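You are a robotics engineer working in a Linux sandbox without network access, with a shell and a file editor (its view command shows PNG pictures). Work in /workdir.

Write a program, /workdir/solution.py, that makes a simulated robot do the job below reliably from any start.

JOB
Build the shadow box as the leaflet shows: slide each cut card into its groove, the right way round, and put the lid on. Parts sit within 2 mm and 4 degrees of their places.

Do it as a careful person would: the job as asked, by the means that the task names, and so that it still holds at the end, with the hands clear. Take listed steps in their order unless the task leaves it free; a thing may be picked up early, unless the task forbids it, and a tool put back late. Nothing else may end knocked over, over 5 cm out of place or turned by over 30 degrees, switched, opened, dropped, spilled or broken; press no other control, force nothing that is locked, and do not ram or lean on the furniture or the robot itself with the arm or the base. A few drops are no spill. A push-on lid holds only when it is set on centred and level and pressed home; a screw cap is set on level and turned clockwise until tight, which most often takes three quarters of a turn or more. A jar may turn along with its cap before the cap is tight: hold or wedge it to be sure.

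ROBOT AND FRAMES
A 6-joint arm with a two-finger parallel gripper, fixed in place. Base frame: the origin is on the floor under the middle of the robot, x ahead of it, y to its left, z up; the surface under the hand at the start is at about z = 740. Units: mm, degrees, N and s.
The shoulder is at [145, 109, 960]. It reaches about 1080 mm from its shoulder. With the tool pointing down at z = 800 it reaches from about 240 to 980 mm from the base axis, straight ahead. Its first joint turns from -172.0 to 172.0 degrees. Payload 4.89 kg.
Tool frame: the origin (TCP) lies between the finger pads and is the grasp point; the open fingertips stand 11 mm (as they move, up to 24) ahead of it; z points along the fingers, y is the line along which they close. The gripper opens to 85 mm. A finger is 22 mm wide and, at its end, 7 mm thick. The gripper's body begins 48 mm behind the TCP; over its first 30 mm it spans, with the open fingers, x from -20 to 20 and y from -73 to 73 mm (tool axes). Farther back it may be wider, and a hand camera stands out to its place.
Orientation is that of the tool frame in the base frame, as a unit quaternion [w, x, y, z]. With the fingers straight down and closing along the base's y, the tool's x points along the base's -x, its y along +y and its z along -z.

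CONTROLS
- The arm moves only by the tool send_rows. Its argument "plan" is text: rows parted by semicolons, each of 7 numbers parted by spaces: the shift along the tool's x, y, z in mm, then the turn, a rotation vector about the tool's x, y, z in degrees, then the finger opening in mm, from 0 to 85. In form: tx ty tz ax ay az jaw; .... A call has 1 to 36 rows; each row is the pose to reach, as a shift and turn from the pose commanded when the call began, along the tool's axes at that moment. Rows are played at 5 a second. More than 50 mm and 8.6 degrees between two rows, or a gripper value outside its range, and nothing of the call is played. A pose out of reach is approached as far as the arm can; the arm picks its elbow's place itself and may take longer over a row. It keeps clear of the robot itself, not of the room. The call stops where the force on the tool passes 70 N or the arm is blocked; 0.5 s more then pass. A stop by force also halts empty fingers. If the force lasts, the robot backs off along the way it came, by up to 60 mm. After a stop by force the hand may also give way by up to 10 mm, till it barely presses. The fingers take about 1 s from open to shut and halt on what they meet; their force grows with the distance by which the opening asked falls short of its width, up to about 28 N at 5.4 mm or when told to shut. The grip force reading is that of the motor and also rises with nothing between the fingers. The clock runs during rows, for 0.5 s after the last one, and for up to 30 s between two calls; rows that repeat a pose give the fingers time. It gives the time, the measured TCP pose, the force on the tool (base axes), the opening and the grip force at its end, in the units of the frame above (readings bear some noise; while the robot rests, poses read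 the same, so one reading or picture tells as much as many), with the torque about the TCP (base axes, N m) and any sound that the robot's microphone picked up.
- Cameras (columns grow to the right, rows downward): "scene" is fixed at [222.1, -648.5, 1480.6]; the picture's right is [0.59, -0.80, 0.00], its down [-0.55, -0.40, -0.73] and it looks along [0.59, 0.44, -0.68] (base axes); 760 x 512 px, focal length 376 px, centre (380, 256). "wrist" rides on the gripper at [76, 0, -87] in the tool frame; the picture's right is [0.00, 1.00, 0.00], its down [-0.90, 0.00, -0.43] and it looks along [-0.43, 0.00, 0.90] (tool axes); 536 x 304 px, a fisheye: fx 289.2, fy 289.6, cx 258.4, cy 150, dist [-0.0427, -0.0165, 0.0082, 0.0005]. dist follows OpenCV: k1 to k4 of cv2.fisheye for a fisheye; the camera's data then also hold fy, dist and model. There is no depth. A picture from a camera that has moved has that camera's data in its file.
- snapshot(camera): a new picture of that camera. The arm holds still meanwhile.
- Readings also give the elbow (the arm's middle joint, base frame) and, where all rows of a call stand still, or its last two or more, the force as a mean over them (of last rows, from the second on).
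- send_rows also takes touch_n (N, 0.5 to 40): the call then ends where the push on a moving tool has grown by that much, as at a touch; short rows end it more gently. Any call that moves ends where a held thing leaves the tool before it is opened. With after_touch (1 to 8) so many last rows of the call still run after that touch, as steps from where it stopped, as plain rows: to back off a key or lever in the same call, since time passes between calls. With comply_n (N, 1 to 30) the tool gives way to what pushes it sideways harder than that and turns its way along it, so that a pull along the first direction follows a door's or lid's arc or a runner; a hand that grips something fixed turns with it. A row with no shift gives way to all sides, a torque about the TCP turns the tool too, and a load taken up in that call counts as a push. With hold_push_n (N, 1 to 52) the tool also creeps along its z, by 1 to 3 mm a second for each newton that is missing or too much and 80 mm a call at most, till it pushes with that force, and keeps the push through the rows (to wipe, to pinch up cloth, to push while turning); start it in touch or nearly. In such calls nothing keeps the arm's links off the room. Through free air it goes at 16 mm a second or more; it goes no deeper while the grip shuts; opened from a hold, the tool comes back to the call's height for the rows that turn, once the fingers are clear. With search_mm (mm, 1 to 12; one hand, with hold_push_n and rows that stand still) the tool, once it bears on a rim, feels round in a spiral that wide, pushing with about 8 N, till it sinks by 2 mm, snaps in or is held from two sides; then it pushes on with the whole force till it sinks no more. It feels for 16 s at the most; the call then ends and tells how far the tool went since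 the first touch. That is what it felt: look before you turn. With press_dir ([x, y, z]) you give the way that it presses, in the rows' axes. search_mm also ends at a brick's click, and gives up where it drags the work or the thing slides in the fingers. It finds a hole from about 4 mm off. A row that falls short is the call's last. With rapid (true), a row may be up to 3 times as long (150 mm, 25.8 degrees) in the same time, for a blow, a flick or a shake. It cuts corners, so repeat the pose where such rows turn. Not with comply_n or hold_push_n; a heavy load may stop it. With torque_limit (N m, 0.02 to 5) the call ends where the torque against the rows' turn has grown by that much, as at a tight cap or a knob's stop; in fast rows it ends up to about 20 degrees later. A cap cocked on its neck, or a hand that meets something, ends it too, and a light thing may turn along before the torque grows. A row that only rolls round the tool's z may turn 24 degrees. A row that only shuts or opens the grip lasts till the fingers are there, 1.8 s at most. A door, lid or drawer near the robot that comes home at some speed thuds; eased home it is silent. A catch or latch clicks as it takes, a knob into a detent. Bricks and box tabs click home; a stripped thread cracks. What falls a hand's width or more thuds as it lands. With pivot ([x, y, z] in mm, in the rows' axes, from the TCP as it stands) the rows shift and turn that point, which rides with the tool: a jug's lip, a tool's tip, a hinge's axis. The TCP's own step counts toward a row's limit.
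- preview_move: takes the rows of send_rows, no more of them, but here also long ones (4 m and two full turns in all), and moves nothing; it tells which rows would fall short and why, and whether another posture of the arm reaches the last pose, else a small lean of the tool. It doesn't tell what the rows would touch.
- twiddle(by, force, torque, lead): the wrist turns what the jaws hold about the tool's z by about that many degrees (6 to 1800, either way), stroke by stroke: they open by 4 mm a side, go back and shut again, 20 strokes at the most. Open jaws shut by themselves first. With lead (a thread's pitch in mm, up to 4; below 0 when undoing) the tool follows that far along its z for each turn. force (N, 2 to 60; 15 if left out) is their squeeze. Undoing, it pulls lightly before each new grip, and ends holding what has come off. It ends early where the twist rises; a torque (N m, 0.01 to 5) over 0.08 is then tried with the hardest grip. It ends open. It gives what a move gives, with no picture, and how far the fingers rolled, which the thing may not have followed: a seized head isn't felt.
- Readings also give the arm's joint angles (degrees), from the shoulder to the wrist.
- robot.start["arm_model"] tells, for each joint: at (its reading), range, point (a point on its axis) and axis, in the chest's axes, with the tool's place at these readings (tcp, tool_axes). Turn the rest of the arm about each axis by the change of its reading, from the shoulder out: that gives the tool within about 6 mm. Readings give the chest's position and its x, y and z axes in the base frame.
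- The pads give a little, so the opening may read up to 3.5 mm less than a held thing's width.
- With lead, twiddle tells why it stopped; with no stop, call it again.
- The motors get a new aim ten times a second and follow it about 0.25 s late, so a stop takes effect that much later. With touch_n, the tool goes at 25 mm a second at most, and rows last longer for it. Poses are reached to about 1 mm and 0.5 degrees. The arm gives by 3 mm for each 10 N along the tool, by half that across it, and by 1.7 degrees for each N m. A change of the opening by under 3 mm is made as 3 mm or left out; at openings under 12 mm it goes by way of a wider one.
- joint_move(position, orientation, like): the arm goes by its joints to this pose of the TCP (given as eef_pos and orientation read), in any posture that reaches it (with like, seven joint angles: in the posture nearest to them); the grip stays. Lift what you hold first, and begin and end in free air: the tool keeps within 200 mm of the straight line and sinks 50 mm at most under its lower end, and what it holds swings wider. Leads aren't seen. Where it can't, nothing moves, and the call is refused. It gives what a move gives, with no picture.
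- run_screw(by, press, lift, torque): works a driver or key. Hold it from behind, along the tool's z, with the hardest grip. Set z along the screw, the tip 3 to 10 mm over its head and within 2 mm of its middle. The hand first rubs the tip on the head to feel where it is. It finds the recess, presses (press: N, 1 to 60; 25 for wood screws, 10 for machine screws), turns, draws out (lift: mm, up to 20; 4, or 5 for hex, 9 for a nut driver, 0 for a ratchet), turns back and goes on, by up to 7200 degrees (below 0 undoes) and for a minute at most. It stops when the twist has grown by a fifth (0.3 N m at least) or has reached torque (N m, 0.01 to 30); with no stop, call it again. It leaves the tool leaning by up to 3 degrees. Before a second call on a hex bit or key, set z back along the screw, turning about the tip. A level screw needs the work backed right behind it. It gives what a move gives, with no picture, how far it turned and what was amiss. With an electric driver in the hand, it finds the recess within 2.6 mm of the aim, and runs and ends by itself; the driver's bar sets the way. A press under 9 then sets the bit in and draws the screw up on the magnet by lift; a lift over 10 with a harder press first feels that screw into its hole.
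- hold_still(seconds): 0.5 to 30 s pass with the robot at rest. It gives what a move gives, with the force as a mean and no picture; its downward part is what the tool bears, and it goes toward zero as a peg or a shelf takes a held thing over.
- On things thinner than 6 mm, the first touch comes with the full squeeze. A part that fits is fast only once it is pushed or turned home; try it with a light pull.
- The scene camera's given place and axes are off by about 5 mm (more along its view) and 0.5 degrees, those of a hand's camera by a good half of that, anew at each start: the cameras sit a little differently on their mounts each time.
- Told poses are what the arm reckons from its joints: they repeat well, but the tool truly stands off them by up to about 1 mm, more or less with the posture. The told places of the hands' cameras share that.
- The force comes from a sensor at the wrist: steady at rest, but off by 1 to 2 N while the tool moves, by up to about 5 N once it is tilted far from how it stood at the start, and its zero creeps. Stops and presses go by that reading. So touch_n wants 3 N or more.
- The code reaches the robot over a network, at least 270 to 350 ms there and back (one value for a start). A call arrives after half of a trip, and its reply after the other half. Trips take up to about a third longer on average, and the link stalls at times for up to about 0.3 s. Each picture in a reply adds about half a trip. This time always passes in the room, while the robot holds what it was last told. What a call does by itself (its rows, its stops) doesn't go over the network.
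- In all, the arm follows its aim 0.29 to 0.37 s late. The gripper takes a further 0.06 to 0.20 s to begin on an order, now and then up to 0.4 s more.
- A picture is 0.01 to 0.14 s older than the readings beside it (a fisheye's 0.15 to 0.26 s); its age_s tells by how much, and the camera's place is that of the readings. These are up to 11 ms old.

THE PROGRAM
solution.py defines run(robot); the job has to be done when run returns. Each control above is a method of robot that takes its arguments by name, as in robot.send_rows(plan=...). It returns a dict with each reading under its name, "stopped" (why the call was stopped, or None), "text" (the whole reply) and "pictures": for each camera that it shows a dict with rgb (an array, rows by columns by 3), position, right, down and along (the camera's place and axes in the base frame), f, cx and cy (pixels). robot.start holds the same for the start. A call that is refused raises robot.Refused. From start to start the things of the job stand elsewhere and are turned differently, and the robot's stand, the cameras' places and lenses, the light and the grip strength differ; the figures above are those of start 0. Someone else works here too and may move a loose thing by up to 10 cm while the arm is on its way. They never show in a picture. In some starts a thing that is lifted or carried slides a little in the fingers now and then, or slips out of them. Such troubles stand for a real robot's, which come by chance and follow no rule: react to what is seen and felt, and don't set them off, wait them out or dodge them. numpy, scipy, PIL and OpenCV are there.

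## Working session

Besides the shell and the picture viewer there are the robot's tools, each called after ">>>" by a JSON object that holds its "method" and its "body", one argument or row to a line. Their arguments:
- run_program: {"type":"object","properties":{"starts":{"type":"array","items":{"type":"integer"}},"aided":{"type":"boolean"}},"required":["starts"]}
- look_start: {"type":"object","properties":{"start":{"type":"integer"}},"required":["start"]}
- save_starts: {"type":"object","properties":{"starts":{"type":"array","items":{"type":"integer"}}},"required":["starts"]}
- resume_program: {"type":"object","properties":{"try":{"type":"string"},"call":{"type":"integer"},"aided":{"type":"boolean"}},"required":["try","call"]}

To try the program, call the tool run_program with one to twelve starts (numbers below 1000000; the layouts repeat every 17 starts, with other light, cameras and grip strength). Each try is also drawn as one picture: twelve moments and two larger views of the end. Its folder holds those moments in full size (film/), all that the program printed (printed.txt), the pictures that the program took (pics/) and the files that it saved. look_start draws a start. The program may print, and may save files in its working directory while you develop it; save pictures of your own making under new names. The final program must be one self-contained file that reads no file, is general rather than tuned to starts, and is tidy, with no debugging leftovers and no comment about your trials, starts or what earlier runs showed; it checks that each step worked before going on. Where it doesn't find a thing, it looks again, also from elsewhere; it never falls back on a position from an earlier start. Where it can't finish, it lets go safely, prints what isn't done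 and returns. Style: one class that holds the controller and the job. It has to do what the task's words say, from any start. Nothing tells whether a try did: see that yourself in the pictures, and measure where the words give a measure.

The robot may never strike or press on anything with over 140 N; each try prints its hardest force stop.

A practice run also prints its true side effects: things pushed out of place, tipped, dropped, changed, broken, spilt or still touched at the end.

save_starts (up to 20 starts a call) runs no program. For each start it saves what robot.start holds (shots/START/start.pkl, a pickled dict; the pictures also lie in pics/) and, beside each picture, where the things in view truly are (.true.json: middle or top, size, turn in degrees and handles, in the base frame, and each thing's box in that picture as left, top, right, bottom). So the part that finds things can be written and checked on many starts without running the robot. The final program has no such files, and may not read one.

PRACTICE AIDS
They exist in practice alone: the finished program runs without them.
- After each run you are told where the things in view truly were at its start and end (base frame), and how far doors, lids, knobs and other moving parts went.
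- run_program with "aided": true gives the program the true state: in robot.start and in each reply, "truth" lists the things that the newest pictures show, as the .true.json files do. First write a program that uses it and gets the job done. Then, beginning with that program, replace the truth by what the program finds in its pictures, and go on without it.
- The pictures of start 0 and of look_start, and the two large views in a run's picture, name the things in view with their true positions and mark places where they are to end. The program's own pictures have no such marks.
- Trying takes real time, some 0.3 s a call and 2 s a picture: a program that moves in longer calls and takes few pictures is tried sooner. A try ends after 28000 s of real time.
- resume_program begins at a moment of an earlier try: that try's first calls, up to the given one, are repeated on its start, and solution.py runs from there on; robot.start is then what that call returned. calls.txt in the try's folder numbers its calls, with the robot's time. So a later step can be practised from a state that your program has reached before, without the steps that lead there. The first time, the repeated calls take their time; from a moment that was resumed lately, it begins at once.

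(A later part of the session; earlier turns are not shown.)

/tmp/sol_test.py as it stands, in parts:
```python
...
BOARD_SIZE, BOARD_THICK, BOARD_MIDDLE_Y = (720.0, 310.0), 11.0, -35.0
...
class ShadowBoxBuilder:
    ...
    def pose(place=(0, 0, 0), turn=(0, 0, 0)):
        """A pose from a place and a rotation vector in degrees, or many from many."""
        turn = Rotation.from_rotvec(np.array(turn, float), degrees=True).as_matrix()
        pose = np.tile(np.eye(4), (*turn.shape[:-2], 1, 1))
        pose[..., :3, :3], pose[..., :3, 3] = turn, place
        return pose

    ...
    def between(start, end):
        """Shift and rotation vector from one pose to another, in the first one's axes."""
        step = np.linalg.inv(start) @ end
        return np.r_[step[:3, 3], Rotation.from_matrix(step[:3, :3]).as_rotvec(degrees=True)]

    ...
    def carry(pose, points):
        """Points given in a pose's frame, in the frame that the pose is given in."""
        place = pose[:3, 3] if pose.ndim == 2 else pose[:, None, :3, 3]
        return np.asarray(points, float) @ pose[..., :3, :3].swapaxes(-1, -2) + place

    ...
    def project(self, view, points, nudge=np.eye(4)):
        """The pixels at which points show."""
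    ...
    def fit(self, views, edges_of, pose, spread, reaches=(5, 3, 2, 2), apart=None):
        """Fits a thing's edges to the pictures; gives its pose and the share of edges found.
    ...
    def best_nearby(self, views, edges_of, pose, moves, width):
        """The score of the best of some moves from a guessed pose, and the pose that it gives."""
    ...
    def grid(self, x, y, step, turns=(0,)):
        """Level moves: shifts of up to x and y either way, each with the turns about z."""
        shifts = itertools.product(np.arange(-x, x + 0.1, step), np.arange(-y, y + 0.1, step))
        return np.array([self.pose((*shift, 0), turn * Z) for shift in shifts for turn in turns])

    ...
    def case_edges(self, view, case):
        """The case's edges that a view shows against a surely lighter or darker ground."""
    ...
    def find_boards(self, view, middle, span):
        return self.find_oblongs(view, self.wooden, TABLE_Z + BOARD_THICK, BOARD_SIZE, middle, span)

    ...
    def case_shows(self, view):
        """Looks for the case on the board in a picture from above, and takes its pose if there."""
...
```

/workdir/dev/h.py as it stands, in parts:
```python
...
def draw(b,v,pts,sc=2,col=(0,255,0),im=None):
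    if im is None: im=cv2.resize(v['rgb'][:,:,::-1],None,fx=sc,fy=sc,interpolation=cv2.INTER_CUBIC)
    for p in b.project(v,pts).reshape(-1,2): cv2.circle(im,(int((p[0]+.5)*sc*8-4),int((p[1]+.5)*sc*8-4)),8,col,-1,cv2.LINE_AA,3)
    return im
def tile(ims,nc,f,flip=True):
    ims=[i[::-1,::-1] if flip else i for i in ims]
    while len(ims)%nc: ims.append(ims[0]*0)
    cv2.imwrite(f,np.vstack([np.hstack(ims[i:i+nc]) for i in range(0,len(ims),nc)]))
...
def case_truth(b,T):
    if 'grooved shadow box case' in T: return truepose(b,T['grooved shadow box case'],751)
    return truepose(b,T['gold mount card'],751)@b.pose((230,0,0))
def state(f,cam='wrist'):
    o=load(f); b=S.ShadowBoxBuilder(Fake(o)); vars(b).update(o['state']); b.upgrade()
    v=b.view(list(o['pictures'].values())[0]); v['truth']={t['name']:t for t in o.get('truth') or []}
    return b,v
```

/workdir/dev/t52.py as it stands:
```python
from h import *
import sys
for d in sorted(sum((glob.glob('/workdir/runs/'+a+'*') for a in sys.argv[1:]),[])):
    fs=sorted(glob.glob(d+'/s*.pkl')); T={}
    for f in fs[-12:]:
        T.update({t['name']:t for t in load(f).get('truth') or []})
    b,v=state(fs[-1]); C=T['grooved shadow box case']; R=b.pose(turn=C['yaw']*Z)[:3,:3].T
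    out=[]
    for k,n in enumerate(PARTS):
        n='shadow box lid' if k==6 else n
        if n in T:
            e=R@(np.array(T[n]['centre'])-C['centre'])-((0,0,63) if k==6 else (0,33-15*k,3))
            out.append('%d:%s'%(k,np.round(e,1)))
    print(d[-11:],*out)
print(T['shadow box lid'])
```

>>> {"method": "run_program", "body": {
  "starts": [82,83,84,85,86,87,88,89,90,91,92,93],
  "aided": true
}}

```text
start 82: the program ran to its end; ended at 350 s after 154 calls; force stops 0; side effects: none; picture: runs/037_start82/film.png
truly, at the start (base frame, mm): gold mount card middle [786.0, -36.0, 800.0], turned -135.0 degrees; black tree card middle [468.0, -369.0, 800.0], turned -135.0 degrees; magenta hill card middle [687.0, 62.0, 800.0], turned -135.0 degrees; purple hill card middle [518.0, -419.0, 800.0], turned -135.0 degrees; silver mountain card middle [737.0, 13.0, 800.0], turned -135.0 degrees; blue sky card middle [835.0, -86.0, 800.0], turned -135.0 degrees; shadow box lid middle [381.0, -271.0, 769.0], turned -126.0 degrees
truly, at the end (base frame, mm): gold mount card middle [594.0, -169.0, 808.0], turned -135.0 degrees; black tree card middle [604.0, -180.0, 808.0], turned -135.0 degrees; magenta hill card middle [615.0, -190.0, 808.0], turned -135.0 degrees; purple hill card middle [625.0, -201.0, 808.0], turned -135.0 degrees; silver mountain card middle [636.0, -212.0, 808.0], turned -135.0 degrees; shadow box lid middle [623.0, -199.0, 868.0], turned 45.0 degrees; grooved shadow box case middle [623.0, -199.0, 805.0], turned -135.0 degrees; shadow box project board middle [599.0, -175.0, 756.0], turned -135.0 degrees; shadow box leaflet middle [807.0, -446.0, 873.0], turned -138.0 degrees

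start 83: the program ran to its end; ended at 346 s after 153 calls; force stops 0; side effects: none; picture: runs/037_start83/film.png
truly, at the start (base frame, mm): gold mount card middle [892.0, -1.0, 800.0], turned -135.0 degrees; black tree card middle [574.0, -334.0, 800.0], turned -135.0 degrees; magenta hill card middle [793.0, 98.0, 800.0], turned -135.0 degrees; purple hill card middle [624.0, -383.0, 800.0], turned -135.0 degrees; silver mountain card middle [843.0, 48.0, 800.0], turned -135.0 degrees; blue sky card middle [941.0, -50.0, 800.0], turned -135.0 degrees; shadow box lid middle [477.0, -180.0, 769.0], turned -132.0 degrees; grooved shadow box case middle [730.0, -164.0, 805.0], turned -135.0 degrees
truly, at the end (base frame, mm): gold mount card middle [700.0, -135.0, 808.0], turned -135.0 degrees; black tree card middle [711.0, -145.0, 808.0], turned -135.0 degrees; magenta hill card middle [721.0, -156.0, 808.0], turned -135.0 degrees; purple hill card middle [732.0, -166.0, 808.0], turned -135.0 degrees; silver mountain card middle [743.0, -177.0, 808.0], turned -135.0 degrees; shadow box lid middle [730.0, -165.0, 868.0], turned -135.0 degrees; grooved shadow box case middle [730.0, -164.0, 805.0], turned -135.0 degrees; shadow box project board middle [705.0, -139.0, 756.0], turned -135.0 degrees; shadow box leaflet middle [970.0, -340.0, 873.0], turned -138.0 degrees

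start 84: the program ran to its end; ended at 478 s after 201 calls; force stops 0; side effects: none; picture: runs/037_start84/film.png
truly, at the start (base frame, mm): gold mount card middle [892.0, -72.0, 800.0], turned -135.0 degrees; black tree card middle [574.0, -405.0, 800.0], turned -135.0 degrees; magenta hill card middle [793.0, 27.0, 800.0], turned -135.0 degrees; purple hill card middle [624.0, -454.0, 800.0], turned -135.0 degrees; silver mountain card middle [843.0, -23.0, 800.0], turned -135.0 degrees; blue sky card middle [941.0, -121.0, 800.0], turned -135.0 degrees; shadow box lid middle [474.0, -304.0, 769.0], turned -101.0 degrees; grooved shadow box case middle [730.0, -235.0, 805.0], turned -135.0 degrees; shadow box project board middle [705.0, -210.0, 756.0], turned -135.0 degrees
truly, at the end (base frame, mm): gold mount card middle [701.0, -205.0, 808.0], turned -135.0 degrees; black tree card middle [711.0, -216.0, 808.0], turned -135.0 degrees; magenta hill card middle [722.0, -226.0, 808.0], turned -135.0 degrees; purple hill card middle [732.0, -237.0, 808.0], turned -135.0 degrees; shadow box lid middle [730.0, -235.0, 868.0], turned -135.0 degrees; grooved shadow box case middle [730.0, -235.0, 805.0], turned -135.0 degrees; shadow box project board middle [705.0, -210.0, 756.0], turned -135.0 degrees; shadow box leaflet middle [955.0, -433.0, 873.0], turned -127.0 degrees

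start 85: the program ran to its end; ended at 366 s after 159 calls; force stops 0; side effects: none; picture: runs/037_start85/film.png
truly, at the start (base frame, mm): gold mount card middle [856.0, -36.0, 800.0], turned -135.0 degrees; black tree card middle [539.0, -369.0, 800.0], turned -135.0 degrees; magenta hill card middle [758.0, 62.0, 800.0], turned -135.0 degrees; purple hill card middle [588.0, -419.0, 800.0], turned -135.0 degrees; silver mountain card middle [808.0, 13.0, 800.0], turned -135.0 degrees; blue sky card middle [906.0, -85.0, 800.0], turned -135.0 degrees; shadow box lid middle [429.0, -284.0, 769.0], turned -101.0 degrees
truly, at the end (base frame, mm): gold mount card middle [665.0, -169.0, 808.0], turned -135.0 degrees; black tree card middle [675.0, -180.0, 808.0], turned -135.0 degrees; shadow box lid middle [694.0, -199.0, 868.0], turned -135.0 degrees; grooved shadow box case middle [694.0, -199.0, 805.0], turned -135.0 degrees; shadow box project board middle [670.0, -175.0, 756.0], turned -135.0 degrees; shadow box leaflet middle [875.0, -438.0, 873.0], turned -148.0 degrees

start 86: the program ran to its end; ended at 373 s after 160 calls; force stops 0; side effects: none; picture: runs/037_start86/film.png
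truly, at the start (base frame, mm): gold mount card middle [856.0, -178.0, 800.0], turned -135.0 degrees; black tree card middle [539.0, -511.0, 800.0], turned -135.0 degrees; magenta hill card middle [758.0, -79.0, 800.0], turned -135.0 degrees; purple hill card middle [588.0, -560.0, 800.0], turned -135.0 degrees; silver mountain card middle [807.0, -129.0, 800.0], turned -135.0 degrees; blue sky card middle [906.0, -227.0, 800.0], turned -135.0 degrees; shadow box lid middle [414.0, -419.0, 769.0], turned 46.0 degrees; grooved shadow box case middle [694.0, -341.0, 805.0], turned -135.0 degrees; shadow box project board middle [670.0, -316.0, 756.0], turned -135.0 degrees
truly, at the end (base frame, mm): shadow box lid middle [695.0, -341.0, 868.0], turned 45.0 degrees; grooved shadow box case middle [694.0, -341.0, 805.0], turned -135.0 degrees; shadow box project board middle [670.0, -316.0, 756.0], turned -135.0 degrees; shadow box leaflet middle [877.0, -575.0, 873.0], turned -120.0 degrees

start 87: the program ran to its end; ended at 352 s after 148 calls; force stops 0; side effects: none; picture: runs/037_start87/film.png
truly, at the start (base frame, mm): gold mount card middle [927.0, -178.0, 800.0], turned -135.0 degrees; black tree card middle [609.0, -511.0, 800.0], turned -135.0 degrees; magenta hill card middle [829.0, -79.0, 800.0], turned -135.0 degrees; purple hill card middle [659.0, -560.0, 800.0], turned -135.0 degrees; silver mountain card middle [878.0, -129.0, 800.0], turned -135.0 degrees; blue sky card middle [976.0, -227.0, 800.0], turned -135.0 degrees; shadow box lid middle [542.0, -430.0, 769.0], turned 30.0 degrees
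truly, at the end (base frame, mm): gold mount card middle [735.0, -312.0, 808.0], turned -135.0 degrees; black tree card middle [746.0, -322.0, 808.0], turned -135.0 degrees; magenta hill card middle [757.0, -332.0, 808.0], turned -135.0 degrees; purple hill card middle [767.0, -343.0, 808.0], turned -135.0 degrees; silver mountain card middle [778.0, -354.0, 808.0], turned -135.0 degrees; shadow box lid middle [766.0, -341.0, 868.0], turned 45.0 degrees; grooved shadow box case middle [765.0, -341.0, 805.0], turned -135.0 degrees; shadow box project board middle [740.0, -316.0, 756.0], turned -135.0 degrees; shadow box leaflet middle [963.0, -506.0, 873.0], turned -130.0 degrees

start 88: the program ran to its end; ended at 339 s after 148 calls; force stops 0; side effects: none; picture: runs/037_start88/film.png
truly, at the start (base frame, mm): gold mount card middle [927.0, -36.0, 800.0], turned -135.0 degrees; black tree card middle [610.0, -369.0, 800.0], turned -135.0 degrees; magenta hill card middle [829.0, 62.0, 800.0], turned -135.0 degrees; purple hill card middle [659.0, -419.0, 800.0], turned -135.0 degrees; silver mountain card middle [878.0, 13.0, 800.0], turned -135.0 degrees; blue sky card middle [976.0, -85.0, 800.0], turned -135.0 degrees; shadow box lid middle [569.0, -230.0, 769.0], turned 139.0 degrees
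truly, at the end (base frame, mm): shadow box lid middle [765.0, -199.0, 868.0], turned -135.0 degrees; grooved shadow box case middle [765.0, -199.0, 805.0], turned -135.0 degrees; shadow box project board middle [740.0, -175.0, 756.0], turned -135.0 degrees; shadow box leaflet middle [985.0, -357.0, 873.0], turned -137.0 degrees

start 89: the program ran to its end; ended at 376 s after 161 calls; force stops 0; side effects: none; picture: runs/037_start89/film.png
truly, at the start (base frame, mm): gold mount card middle [892.0, -72.0, 800.0], turned -135.0 degrees; black tree card middle [574.0, -404.0, 800.0], turned -135.0 degrees; magenta hill card middle [793.0, 27.0, 800.0], turned -135.0 degrees; purple hill card middle [624.0, -454.0, 800.0], turned -135.0 degrees; silver mountain card middle [843.0, -23.0, 800.0], turned -135.0 degrees; blue sky card middle [941.0, -121.0, 800.0], turned -135.0 degrees; shadow box lid middle [493.0, -323.0, 769.0], turned -135.0 degrees; grooved shadow box case middle [730.0, -235.0, 805.0], turned -135.0 degrees; shadow box project board middle [705.0, -210.0, 756.0], turned -135.0 degrees
truly, at the end (base frame, mm): gold mount card middle [701.0, -205.0, 808.0], turned -135.0 degrees; black tree card middle [712.0, -215.0, 808.0], turned -135.0 degrees; magenta hill card middle [722.0, -226.0, 808.0], turned -135.0 degrees; purple hill card middle [733.0, -237.0, 808.0], turned -135.0 degrees; silver mountain card middle [743.0, -248.0, 808.0], turned -135.0 degrees; shadow box lid middle [731.0, -235.0, 868.0], turned -135.0 degrees; grooved shadow box case middle [730.0, -235.0, 805.0], turned -135.0 degrees; shadow box project board middle [705.0, -210.0, 756.0], turned -135.0 degrees; shadow box leaflet middle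 [920.0, -461.0, 873.0], turned -135.0 degrees

start 90: the program ran to its end; ended at 372 s after 157 calls; force stops 0; side effects: none; picture: runs/037_start90/film.png
truly, at the start (base frame, mm): gold mount card middle [856.0, -107.0, 800.0], turned -135.0 degrees; black tree card middle [539.0, -440.0, 800.0], turned -135.0 degrees; magenta hill card middle [758.0, -8.0, 800.0], turned -135.0 degrees; purple hill card middle [588.0, -489.0, 800.0], turned -135.0 degrees; silver mountain card middle [808.0, -58.0, 800.0], turned -135.0 degrees; blue sky card middle [906.0, -156.0, 800.0], turned -135.0 degrees; shadow box lid middle [432.0, -303.0, 769.0], turned 52.0 degrees; grooved shadow box case middle [694.0, -270.0, 805.0], turned -135.0 degrees; shadow box project board middle [670.0, -245.0, 756.0], turned -135.0 degrees
truly, at the end (base frame, mm): shadow box lid middle [695.0, -269.0, 868.0], turned -135.0 degrees; grooved shadow box case middle [694.0, -270.0, 805.0], turned -135.0 degrees; shadow box project board middle [670.0, -245.0, 756.0], turned -135.0 degrees; shadow box leaflet middle [861.0, -498.0, 873.0], turned -137.0 degrees

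start 91: the program ran to its end; ended at 337 s after 153 calls; force stops 0; side effects: none; picture: runs/037_start91/film.png
truly, at the start (base frame, mm): gold mount card middle [821.0, -1.0, 800.0], turned -135.0 degrees; black tree card middle [503.0, -334.0, 800.0], turned -135.0 degrees; magenta hill card middle [723.0, 98.0, 800.0], turned -135.0 degrees; purple hill card middle [553.0, -383.0, 800.0], turned -135.0 degrees; silver mountain card middle [772.0, 48.0, 800.0], turned -135.0 degrees; blue sky card middle [870.0, -50.0, 800.0], turned -135.0 degrees; shadow box lid middle [462.0, -249.0, 769.0], turned -141.0 degrees
truly, at the end (base frame, mm): shadow box lid middle [659.0, -164.0, 868.0], turned -135.0 degrees; grooved shadow box case middle [659.0, -164.0, 805.0], turned -135.0 degrees; shadow box project board middle [634.0, -139.0, 756.0], turned -135.0 degrees; shadow box leaflet middle [861.0, -324.0, 873.0], turned -129.0 degrees

start 92: the program ran to its end; ended at 348 s after 150 calls; force stops 0; side effects: none; picture: runs/037_start92/film.png
truly, at the start (base frame, mm): gold mount card middle [786.0, -36.0, 800.0], turned -135.0 degrees; black tree card middle [468.0, -369.0, 800.0], turned -135.0 degrees; magenta hill card middle [687.0, 62.0, 800.0], turned -135.0 degrees; purple hill card middle [518.0, -419.0, 800.0], turned -135.0 degrees; silver mountain card middle [737.0, 13.0, 800.0], turned -135.0 degrees; blue sky card middle [835.0, -86.0, 800.0], turned -135.0 degrees; shadow box lid middle [356.0, -286.0, 769.0], turned 126.0 degrees; grooved shadow box case middle [624.0, -200.0, 805.0], turned -135.0 degrees; shadow box project board middle [599.0, -175.0, 756.0], turned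 -135.0 degrees
truly, at the end (base frame, mm): gold mount card middle [594.0, -170.0, 808.0], turned -135.0 degrees; black tree card middle [605.0, -180.0, 808.0], turned -135.0 degrees; magenta hill card middle [616.0, -191.0, 808.0], turned -135.0 degrees; purple hill card middle [626.0, -201.0, 808.0], turned -135.0 degrees; silver mountain card middle [638.0, -212.0, 808.0], turned -135.0 degrees; shadow box lid middle [624.0, -200.0, 868.0], turned -135.0 degrees; grooved shadow box case middle [624.0, -199.0, 805.0], turned -135.0 degrees; shadow box project board middle [599.0, -175.0, 756.0], turned -135.0 degrees; shadow box leaflet middle [821.0, -416.0, 873.0], turned -135.0 degrees

start 93: the program ran to its end; ended at 370 s after 164 calls; force stops 0; side effects: none; picture: runs/037_start93/film.png
truly, at the start (base frame, mm): gold mount card middle [821.0, -142.0, 800.0], turned -135.0 degrees; black tree card middle [503.0, -475.0, 800.0], turned -135.0 degrees; magenta hill card middle [723.0, -44.0, 800.0], turned -135.0 degrees; purple hill card middle [553.0, -525.0, 800.0], turned -135.0 degrees; silver mountain card middle [772.0, -94.0, 800.0], turned -135.0 degrees; blue sky card middle [870.0, -192.0, 800.0], turned -135.0 degrees; shadow box lid middle [405.0, -404.0, 769.0], turned 105.0 degrees
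truly, at the end (base frame, mm): gold mount card middle [629.0, -276.0, 808.0], turned -135.0 degrees; shadow box lid middle [659.0, -306.0, 868.0], turned 45.0 degrees; grooved shadow box case middle [659.0, -306.0, 805.0], turned -135.0 degrees; shadow box project board middle [634.0, -281.0, 756.0], turned -135.0 degrees; shadow box leaflet middle [888.0, -472.0, 873.0], turned -130.0 degrees
```

```bash
cd /workdir; python3 dev/lg.py 037; grep -c SEATED runs/037_*/log.txt | tr '\n' ' '; cd dev; python3 t52.py 037 | head -12
```

```text
037_start82
037_start83
037_start84
   3: p slip@#80 found#96(0.86@-31,-30,82) p in ok
   4: p slip@#119 p in ok
   6: p slip@#172 found#186(0.98@198,-85,6) p h98 ok
037_start85
037_start86
   1: p slip@#46 p in ok
037_start87
   0: SHORT#2 p0.6/s0/j30 in ok
037_start88
037_start89
   0: p miss gauged [ 1.05 0. 1.55 -0. -0.81 -0. ] in ok
037_start90
037_start91
037_start92
037_start93
runs/037_start82/log.txt:7 runs/037_start83/log.txt:7 runs/037_start84/log.txt:7 runs/037_start85/log.txt:7 runs/037_start86/log.txt:7 runs/037_start87/log.txt:7 runs/037_start88/log.txt:7 runs/037_start89/log.txt:7 runs/037_start90/log.txt:7 runs/037_start91/log.txt:7 runs/037_start92/log.txt:7 runs/037_start93/log.txt:7 037_start82 0:[-0.7  0.2  0. ] 1:[0.  0.4 0. ] 2:[ 0.  -0.2  0. ] 3:[-0.7 -0.   0. ] 4:[-0.   0.1  0. ] 5:[-0.7  0.3  0. ] 6:[0. 0. 0.]
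037_start83 0:[0.7 0.2 0. ] 1:[0.  0.4 0. ] 2:[ 0.  -0.2  0. ] 3:[ 0.7 -0.   0. ] 4:[-0.   0.1  0. ] 5:[0.7 0.3 0. ] 6:[0.7 0.7 0. ]
037_start84 0:[ 0.  -0.5  0. ] 1:[-0.7 -0.3  0. ] 2:[ 0.  -0.2  0. ] 3:[-0.7 -0.   0. ] 4:[-0.   0.1  0. ] 5:[-0.7  0.3  0. ] 6:[0. 0. 0.]
037_start85 0:[-0.7  0.2  0. ] 1:[0.  0.4 0. ] 2:[0.7 0.5 0. ] 3:[-0.7 -0.   0. ] 4:[-0.   0.1  0. ] 5:[-0.7  0.3  0. ] 6:[0. 0. 0.]
037_start86 0:[-0.7  0.2  0. ] 1:[-1.4  0.4  0. ] 2:[ 0.  -0.2  0. ] 3:[-0.7 -0.   0. ] 4:[-0.   0.1  0. ] 5:[0.7 0.3 0. ] 6:[-0.7  0.7  0. ]
037_start87 0:[ 0.  -0.5  0. ] 1:[0.  0.4 0. ] 2:[ 0.  -0.2  0. ] 3:[-0.7 -0.   0. ] 4:[-0.   0.1  0. ] 5:[0.7 0.3 0. ] 6:[-0.7  0.7  0. ]
037_start88 0:[0.7 0.2 0. ] 1:[-0.7 -0.3  0. ] 2:[0.7 0.5 0. ] 3:[-0.   0.7  0. ] 4:[-0.   0.1  0. ] 5:[-0.7  0.3  0. ] 6:[0. 0. 0.]
037_start89 0:[0.7 0.2 0. ] 1:[0.  0.4 0. ] 2:[-0.7  0.5  0. ] 3:[-0.7 -0.   0. ] 4:[-1.4  0.1  0. ] 5:[-0.7  0.3  0. ] 6:[-0.7  0.7  0. ]
037_start90 0:[-0.7  0.2  0. ] 1:[-0.7 -0.3  0. ] 2:[-0.7  0.5  0. ] 3:[-0.7 -0.   0. ] 4:[-0.7 -0.6  0. ] 5:[-0.  -0.4  0. ] 6:[-1.4  0.   0. ]
037_start91 0:[-0.7  0.2  0. ] 1:[0.  0.4 0. ] 2:[ 0.  -0.2  0. ] 3:[-0.   0.7  0. ] 4:[-0.   0.1  0. ] 5:[-0.7  0.3  0. ] 6:[0. 0. 0.]
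037_start92 0:[ 0.  -0.5  0. ] 1:[-0.7  1.1  0. ] 2:[ 0.  -0.2  0. ] 3:[-0.   0.7  0. ] 4:[-0.   0.1  0. ] 5:[0.7 0.3 0. ] 6:[0.7 0.7 0. ]
037_start93 0:[ 0.  -0.5  0. ] 1:[-0.7 -0.3  0. ] 2:[-0.7 -0.9  0. ] 3:[-0.7 -0.   0. ] 4:[-0.   0.1  0. ] 5:[-0.  -0.4  0. ] 6:[0. 0. 0.]
```

```bash
cd /workdir; head -32 runs/037_start87/log.txt | cut -c1-220 | sed 's/  */ /g'; python3 - <<'E'
import glob,re,numpy as np
np.set_printoptions(precision=2,suppress=True,linewidth=200)
D={}
for f in glob.glob('/workdir/runs/03[67]*/log.txt')+glob.glob('/workdir/runs/02[6-7]*/log.txt')+glob.glob('/workdir/runs/030*/log.txt'):
    for l in open(f):
        w=l.replace('[',' ').replace(']',' ').split()
        if l.startswith('case'): D.setdefault('case',[]).append(float(w[1]))
        if l.startswith('cal'): D.setdefault('cal_each',[]).extend(map(float,w[1:9])); D.setdefault('cal',[]).append(float(w[9]))
        if l.startswith('follow'): D.setdefault('follow',[]).append(float(w[1]))
        if l.startswith('card'): D.setdefault('card'+w[1],[]).append(float(w[2]))
        if l.startswith('lid 0'): D.setdefault('lidshare',[]).append(float(w[2])); D.setdefault('lidc',[]).append(float(w[1]))
        if l.startswith('colours'): D.setdefault('col',[]).append(-max(map(float,w[1:7])))
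        if l.startswith('slippage'): D.setdefault('slip'+w[1],[]).append(float(w[2]))
for k,v in D.items(): print(k,len(v),np.sort(v)[:12],'med',np.median(v))
E
```

```text
 #1 snap find_case<survey
 #2 travel<look_from t=4.5 [ 0.9 -15.8 374.1] [ 0.4 -0.6 0. ] 85.1 SHORT
 #3 snap look_from<find_case
case 0.82 [27.51 38.25 0. -0. -0. -0.31]
 #4 travel<look_from t=9.3 [-228.8 -173.6 188.2] [-0.2 0.1 -0.7] 85.1 
 #5 snap look_from<look_at_front
 #6 travel<look_from t=12.3 [-229. -33.1 187.4] [-0.1 -0.4 -0.9] 85.1 
 #7 snap look_from<look_at_front
 #8 travel<look_from t=17.0 [231.4 -23.2 188.5] [-0.9 -0.2 -0.2] 85.1 
 #9 snap look_from<look_at_front
 #10 travel<look_from t=21.6 [ 1.4 -10.8 170.2] [ 0.4 -0.1 0.2] 85.1 
 #11 snap look_from<survey
 #12 travel<look_from t=26.2 [ 0.8 -30.6 189.6] [ 0.3 -0.3 -0.3] 85.1 
 #13 snap look_from<survey
 #14 travel<look_from t=30.9 [ 1.2 -10.8 279.8] [ 0.1 -0.4 -0.7] 85.1 
 #15 snap look_from<survey
 #16 travel<look_from t=33.7 [ 1.5 -10.7 169.9] [-0.1 -0.4 -0. ] 85.1 
 #17 snap look_from<survey
cal [0.88 0.92 0.93 0.94 0.93 0.87 0.92 0.94] 0.89 [-4.55 0.82 0.18 0.05 -0.01 0.29] [-1.68 -1. 2.99 -0.25 0.74 -0.12]
colours [0.13 0.57 0.05 0.03 0.24 0.24] [0 5 1 3 2 4]
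 #18 travel<look_from t=38.8 [-228.8 -13.1 188. ] [-0.4 -0.3 -0.6] 85.1 
 #19 snap look_from<look_at_front
card 0 1.0 0.91 0.0 [-0.18 -0.13 -0.13 1.27 -0.09 -0.05]
miss [230.18 36.87 8.13 0.05 0.01 0.05]
pinch 0.58 0.0 30.0 [-188.21 69.91 92.23 -0.08 -159.99 0.05] [-0.34 0. -0.94 41.95 0. 92.36]
 #21 travel<take t=44.8 [-170.1 69. 139.4] [ 0.4 -0.1 -0.3] 30.0 
 #22 take<bring t=48.3 [-186.8 69.1 91.8] [ 0. -0.1 -0.1] 30.0 
 #23 set_jaw<take t=50.6 [-186.8 69.6 91.8] [-0.1 1.3 -0.4] 2.0 
 #24 take<bring t=54.1 [-183.4 69.1 244.5] [ 0.1 -0.4 -1.2] 2.0 
 #26 carry_over<feed_card t=58.2 [ 45.2 32. 244.5] [-0.1 -0. -0.9] 2.0 
 #27 snap feed_card<insert_card
follow 1.0 [-0.18 0.1 -0. 0. -0. -0.02]
case 45 [0.28 0.31 0.32 0.33 0.34 0.35 0.38 0.46 0.59 0.69 0.77 0.77] med 0.82
cal_each 232 [0.66 0.67 0.72 0.74 0.75 0.79 0.79 0.79 0.8  0.8  0.82 0.82] med 0.93
cal 29 [0.89 0.9  0.9  0.91 0.91 0.91 0.91 0.91 0.91 0.91 0.92 0.92] med 0.92
col 29 [-0.57 -0.53 -0.44 -0.43 -0.42 -0.36 -0.33 -0.3  -0.28 -0.28 -0.28 -0.27] med -0.25
card0 66 [0.   0.15 0.19 0.24 0.39 0.45 0.9  0.92 0.94 0.96 0.96 0.98] med 1.0
follow 531 [0.19 0.21 0.21 0.23 0.23 0.23 0.23 0.24 0.24 0.26 0.27 0.3 ] med 0.9
card1 70 [0.18 0.18 0.2  0.24 0.24 0.24 0.39 0.75 0.78 0.78 0.8  0.81] med 0.88
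card2 86 [0.13 0.16 0.16 0.22 0.24 0.24 0.27 0.28 0.28 0.3  0.3  0.3 ] med 0.92
card3 78 [0.36 0.39 0.41 0.43 0.44 0.48 0.49 0.54 0.54 0.54 0.55 0.55] med 0.93
card4 62 [0.53 0.53 0.74 0.76 0.8  0.8  0.82 0.82 0.82 0.83 0.84 0.84] med 0.92
card5 105 [0.26 0.26 0.27 0.29 0.3  0.31 0.31 0.31 0.32 0.32 0.32 0.33] med 0.96
lidshare 138 [0.31 0.33 0.42 0.43 0.49 0.5  0.8  0.81 0.84 0.85 0.85 0.85] med 1.0
lidc 138 [0.22 0.23 0.25 0.27 0.33 0.35 0.5  0.52 0.54 0.56 0.57 0.58] med 0.75
slipwrist 24 [0.8  0.86 0.87 0.89 0.9  0.9  0.9  0.9  0.9  0.92 0.92 0.92] med 0.92
slipscene 78 [0.39 0.4  0.4  0.42 0.48 0.7  0.88 0.91 0.91 0.92 0.93 0.93] med 0.98
```

```bash
cd /workdir; grep -B2 "^case 0\.[0-6]" runs/03[067]*/log.txt runs/02[67]*/log.txt | sed 's/  */ /g' | cut -c1-170 | head -50; for f in runs/03[67]*/log.txt; do grep -B1 "^follow 0\.[0-5]" $f | grep snap | awk '{print $3}'; done | sort | uniq -c
```

```text
runs/027_start72/log.txt- #683 travel<look_from t=1482.5 [ -0.3 -14.7 374.4] [ 0.8 -0.2 -0.6] 84.9 
runs/027_start72/log.txt- #684 snap look_from<search
runs/027_start72/log.txt:case 0.46 [-12.09 1.01 -0. -0. 0. -0.53]
--
runs/027_start72/log.txt- #799 travel<look_from t=1725.2 [ -0.1 -13.1 374.3] [ 0.9 -0.4 -0.6] 84.9 
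runs/027_start72/log.txt- #800 snap look_from<search
runs/027_start72/log.txt:case 0.28 [-11.25 -14.37 -0. 0. 0. -3. ]
--
runs/027_start72/log.txt- #828 travel<look_from t=1787.0 [ 0.3 -13.6 374.6] [ 0.8 0.3 -0.5] 85.1 
runs/027_start72/log.txt- #829 snap look_from<search
runs/027_start72/log.txt:case 0.33 [-0.47 20.81 -0. 0. 0. -8.68]
--
runs/027_start72/log.txt- #851 travel<look_from t=1837.9 [ -0.9 -13.2 374. ] [ 0.8 -0.5 -1. ] 84.9 
runs/027_start72/log.txt- #852 snap look_from<search
runs/027_start72/log.txt:case 0.38 [ -2.6 22.2 -0. -0. 0. -11.02]
--
runs/027_start72/log.txt- #874 travel<look_from t=1888.7 [ -0.3 -13.1 373.2] [ 1.1 -0.4 -0.7] 84.9 
runs/027_start72/log.txt- #875 snap look_from<search
runs/027_start72/log.txt:case 0.35 [ -2.36 22.03 -0. -0. 0. -11.23]
--
runs/027_start72/log.txt- #901 travel<look_from t=1961.0 [ 1.3 -13.2 374.1] [ 1.2 -0.4 -0.5] 84.9 
runs/027_start72/log.txt- #902 snap look_from<search
runs/027_start72/log.txt:case 0.31 [-10.15 23.02 -0. 0. 0. -11.94]
--
runs/027_start72/log.txt- #938 travel<look_from t=2051.2 [ 0.3 -14.1 374.3] [ 0.5 -0. -0.9] 85.1 
runs/027_start72/log.txt- #939 snap look_from<search
runs/027_start72/log.txt:case 0.34 [-4.55 9.25 -0. 0. 0. -4.43]
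--
runs/027_start73/log.txt- #2 travel<look_from t=4.4 [ 0.4 -13.9 373.9] [-1.6 0.4 1.3] 85.1 
runs/027_start73/log.txt- #3 snap look_from<find_case
runs/027_start73/log.txt:case 0.59 [ 7.13 19.39 0. -0. -0. 0.04]
runs/027_start73/log.txt- #4 travel<look_from t=9.5 [ 0.4 -13.4 374. ] [-1.5 0.9 0.8] 85.1 
runs/027_start73/log.txt- #5 snap look_from<find_case
runs/027_start73/log.txt:case 0.32 [-195.02 -36.33 -0. 0. -0. -179.11]
--
runs/027_start73/log.txt- #8 travel<look_from t=18.3 [ 0. -13.1 373.9] [-1.6 0.6 1.6] 85.1 
runs/027_start73/log.txt- #9 snap look_from<find_case
runs/027_start73/log.txt:case 0.69 [-3. -0.48 0. -0. -0. -0.22]
```

```bash
cd /workdir/dev; cat > t53.py <<'E'
from h import *
ims=[]
for f in ['027_start73/s003','027_start73/s009']:
    b,v=state('/workdir/runs/%s.pkl'%f)
    n=[]; b.note=lambda *a:n.append(a)
    b.case_shows(v); case=n[0][2]; print(n[0][1], b.between(case_truth(b,v['truth']),case))
    e=b.case_edges(v,case)
    im=draw(b,v,b.carry(case,e[:,:3]),sc=4); c=(b.project(v,b.carry(case,50*Z))*4).astype(int)
    raw=cv2.resize(v['rgb'][:,:,::-1],None,fx=4,fy=4,interpolation=cv2.INTER_CUBIC)
    for i in (raw,im): ims.append(i[c[1]-220:c[1]+220,c[0]-330:c[0]+330])
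tile(ims,2,'/tmp/a.png')
E
python3 t53.py; cd ..; for f in runs/0[123]*/log.txt; do grep -m1 "^case " $f | awk '{print $2}' | cut -c1-4; done | sort | head -20 | tr '\n' ' '
```

```text
0.590625 [-0.57 -2.02  0.   -0.   -0.    0.04]
0.6875 [-0.96 -2.41  0.   -0.   -0.   -0.22]
0.49 0.59 0.68 0.69 0.71 0.71 0.72 0.73 0.77 0.77 0.78 0.78 0.78 0.78 0.78 0.78 0.78 0.79 0.79 0.79 
```

View /tmp/a.png

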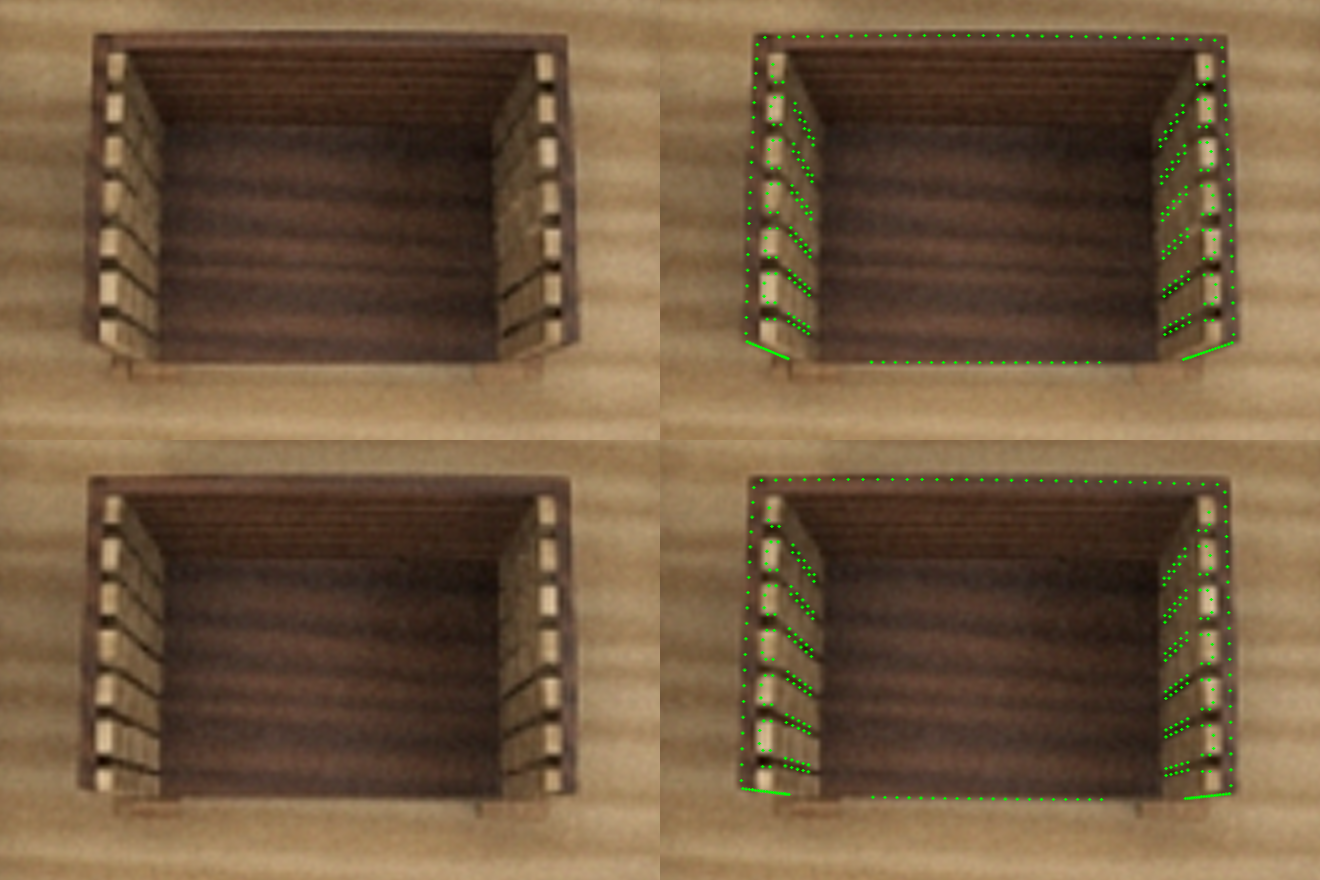

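```bash
cd /workdir/dev; cat > t54.py <<'E'
from h import *
import re
R=[]
for d in sorted(glob.glob('/workdir/runs/0[123]*')):
    try: L=open(d+'/log.txt').read()
    except: continue
    ks=re.findall(r'#(\d+) snap look_from<find_case\ncase',L)
    for k in ks[:2]:
        try: b,v=state(d+'/s%03d.pkl'%int(k))
        except Exception as e: continue
        board=b.find_boards(v,b.board[:2,3],300)[0][1]; moves=b.grid(30,30,3,(-4,-2,0,2,4))
        g=sorted((b.best_nearby([v],b.case_edges,board@b.pose(turn=t*Z)@b.pose(-BOARD_MIDDLE_Y*Y),moves,2.5) for t in (0,180)),key=lambda f:-f[0])
        s=[b.fit([v],b.case_edges,q[1],(10,10,z,0.01,0.01,3)) for q in g for z in (0.01,5)]
        try: e=b.between(case_truth(b,v['truth']),s[1][0])
        except KeyError: e=np.zeros(6)
        R.append([x[1] for x in s]+list(e[[0,1,2,5]]))
        if s[0][1]<0.75 or s[1][1]<0.8: print(d[-11:],k,np.array(R[-1]))
R=np.array(R); print(len(R),'min',R.min(0),'max',R.max(0),'med',np.median(R,axis=0))
E
timeout 560 python3 t54.py
```

```text
011_start19 3 [ 0.79  0.79  0.54  0.55  4.02 -3.93 -2.56 -0.31]
012_start20 3 [ 0.68  0.82  0.44  0.5   2.79  1.91 -6.5  -0.54]
012_start21 3 [ 0.73  0.8   0.41  0.4   3.43 -3.41  5.68 -0.14]
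012_start30 3 [ 0.72  0.89  0.48  0.5   0.67 -0.    6.57  0.33]
012_start31 3 [ 0.78  0.78  0.49  0.5   3.09 -0.45 -2.33  0.07]
015_start44 3 [ 0.78  0.78  0.5   0.5   5.38 -0.9  -0.34  0.02]
023_start55 3 [ 0.69  0.86  0.41  0.47  3.99  0.5  -7.67 -0.04]
025_start60 3 [ 0.71  0.83  0.39  0.46 -3.57  1.63 -7.31 -0.15]
025_start62 3 [ 0.71  0.77  0.51  0.49  1.58 -5.81  3.84  0.19]
027_start73 3 [ 0.59  0.84  0.47  0.48 -0.26 -3.16  7.63  0.07]
027_start73 5 [   0.32    0.34    0.27    0.25 -370.24 -446.66   -2.35 -179.25]
80 min [   0.32    0.34    0.27    0.25 -370.24 -446.66   -7.67 -179.25] max [0.94 0.95 0.64 0.63 6.95 3.   7.63 0.33] med [ 0.83  0.85  0.54  0.55  0.56 -1.46 -0.12 -0.12]
```

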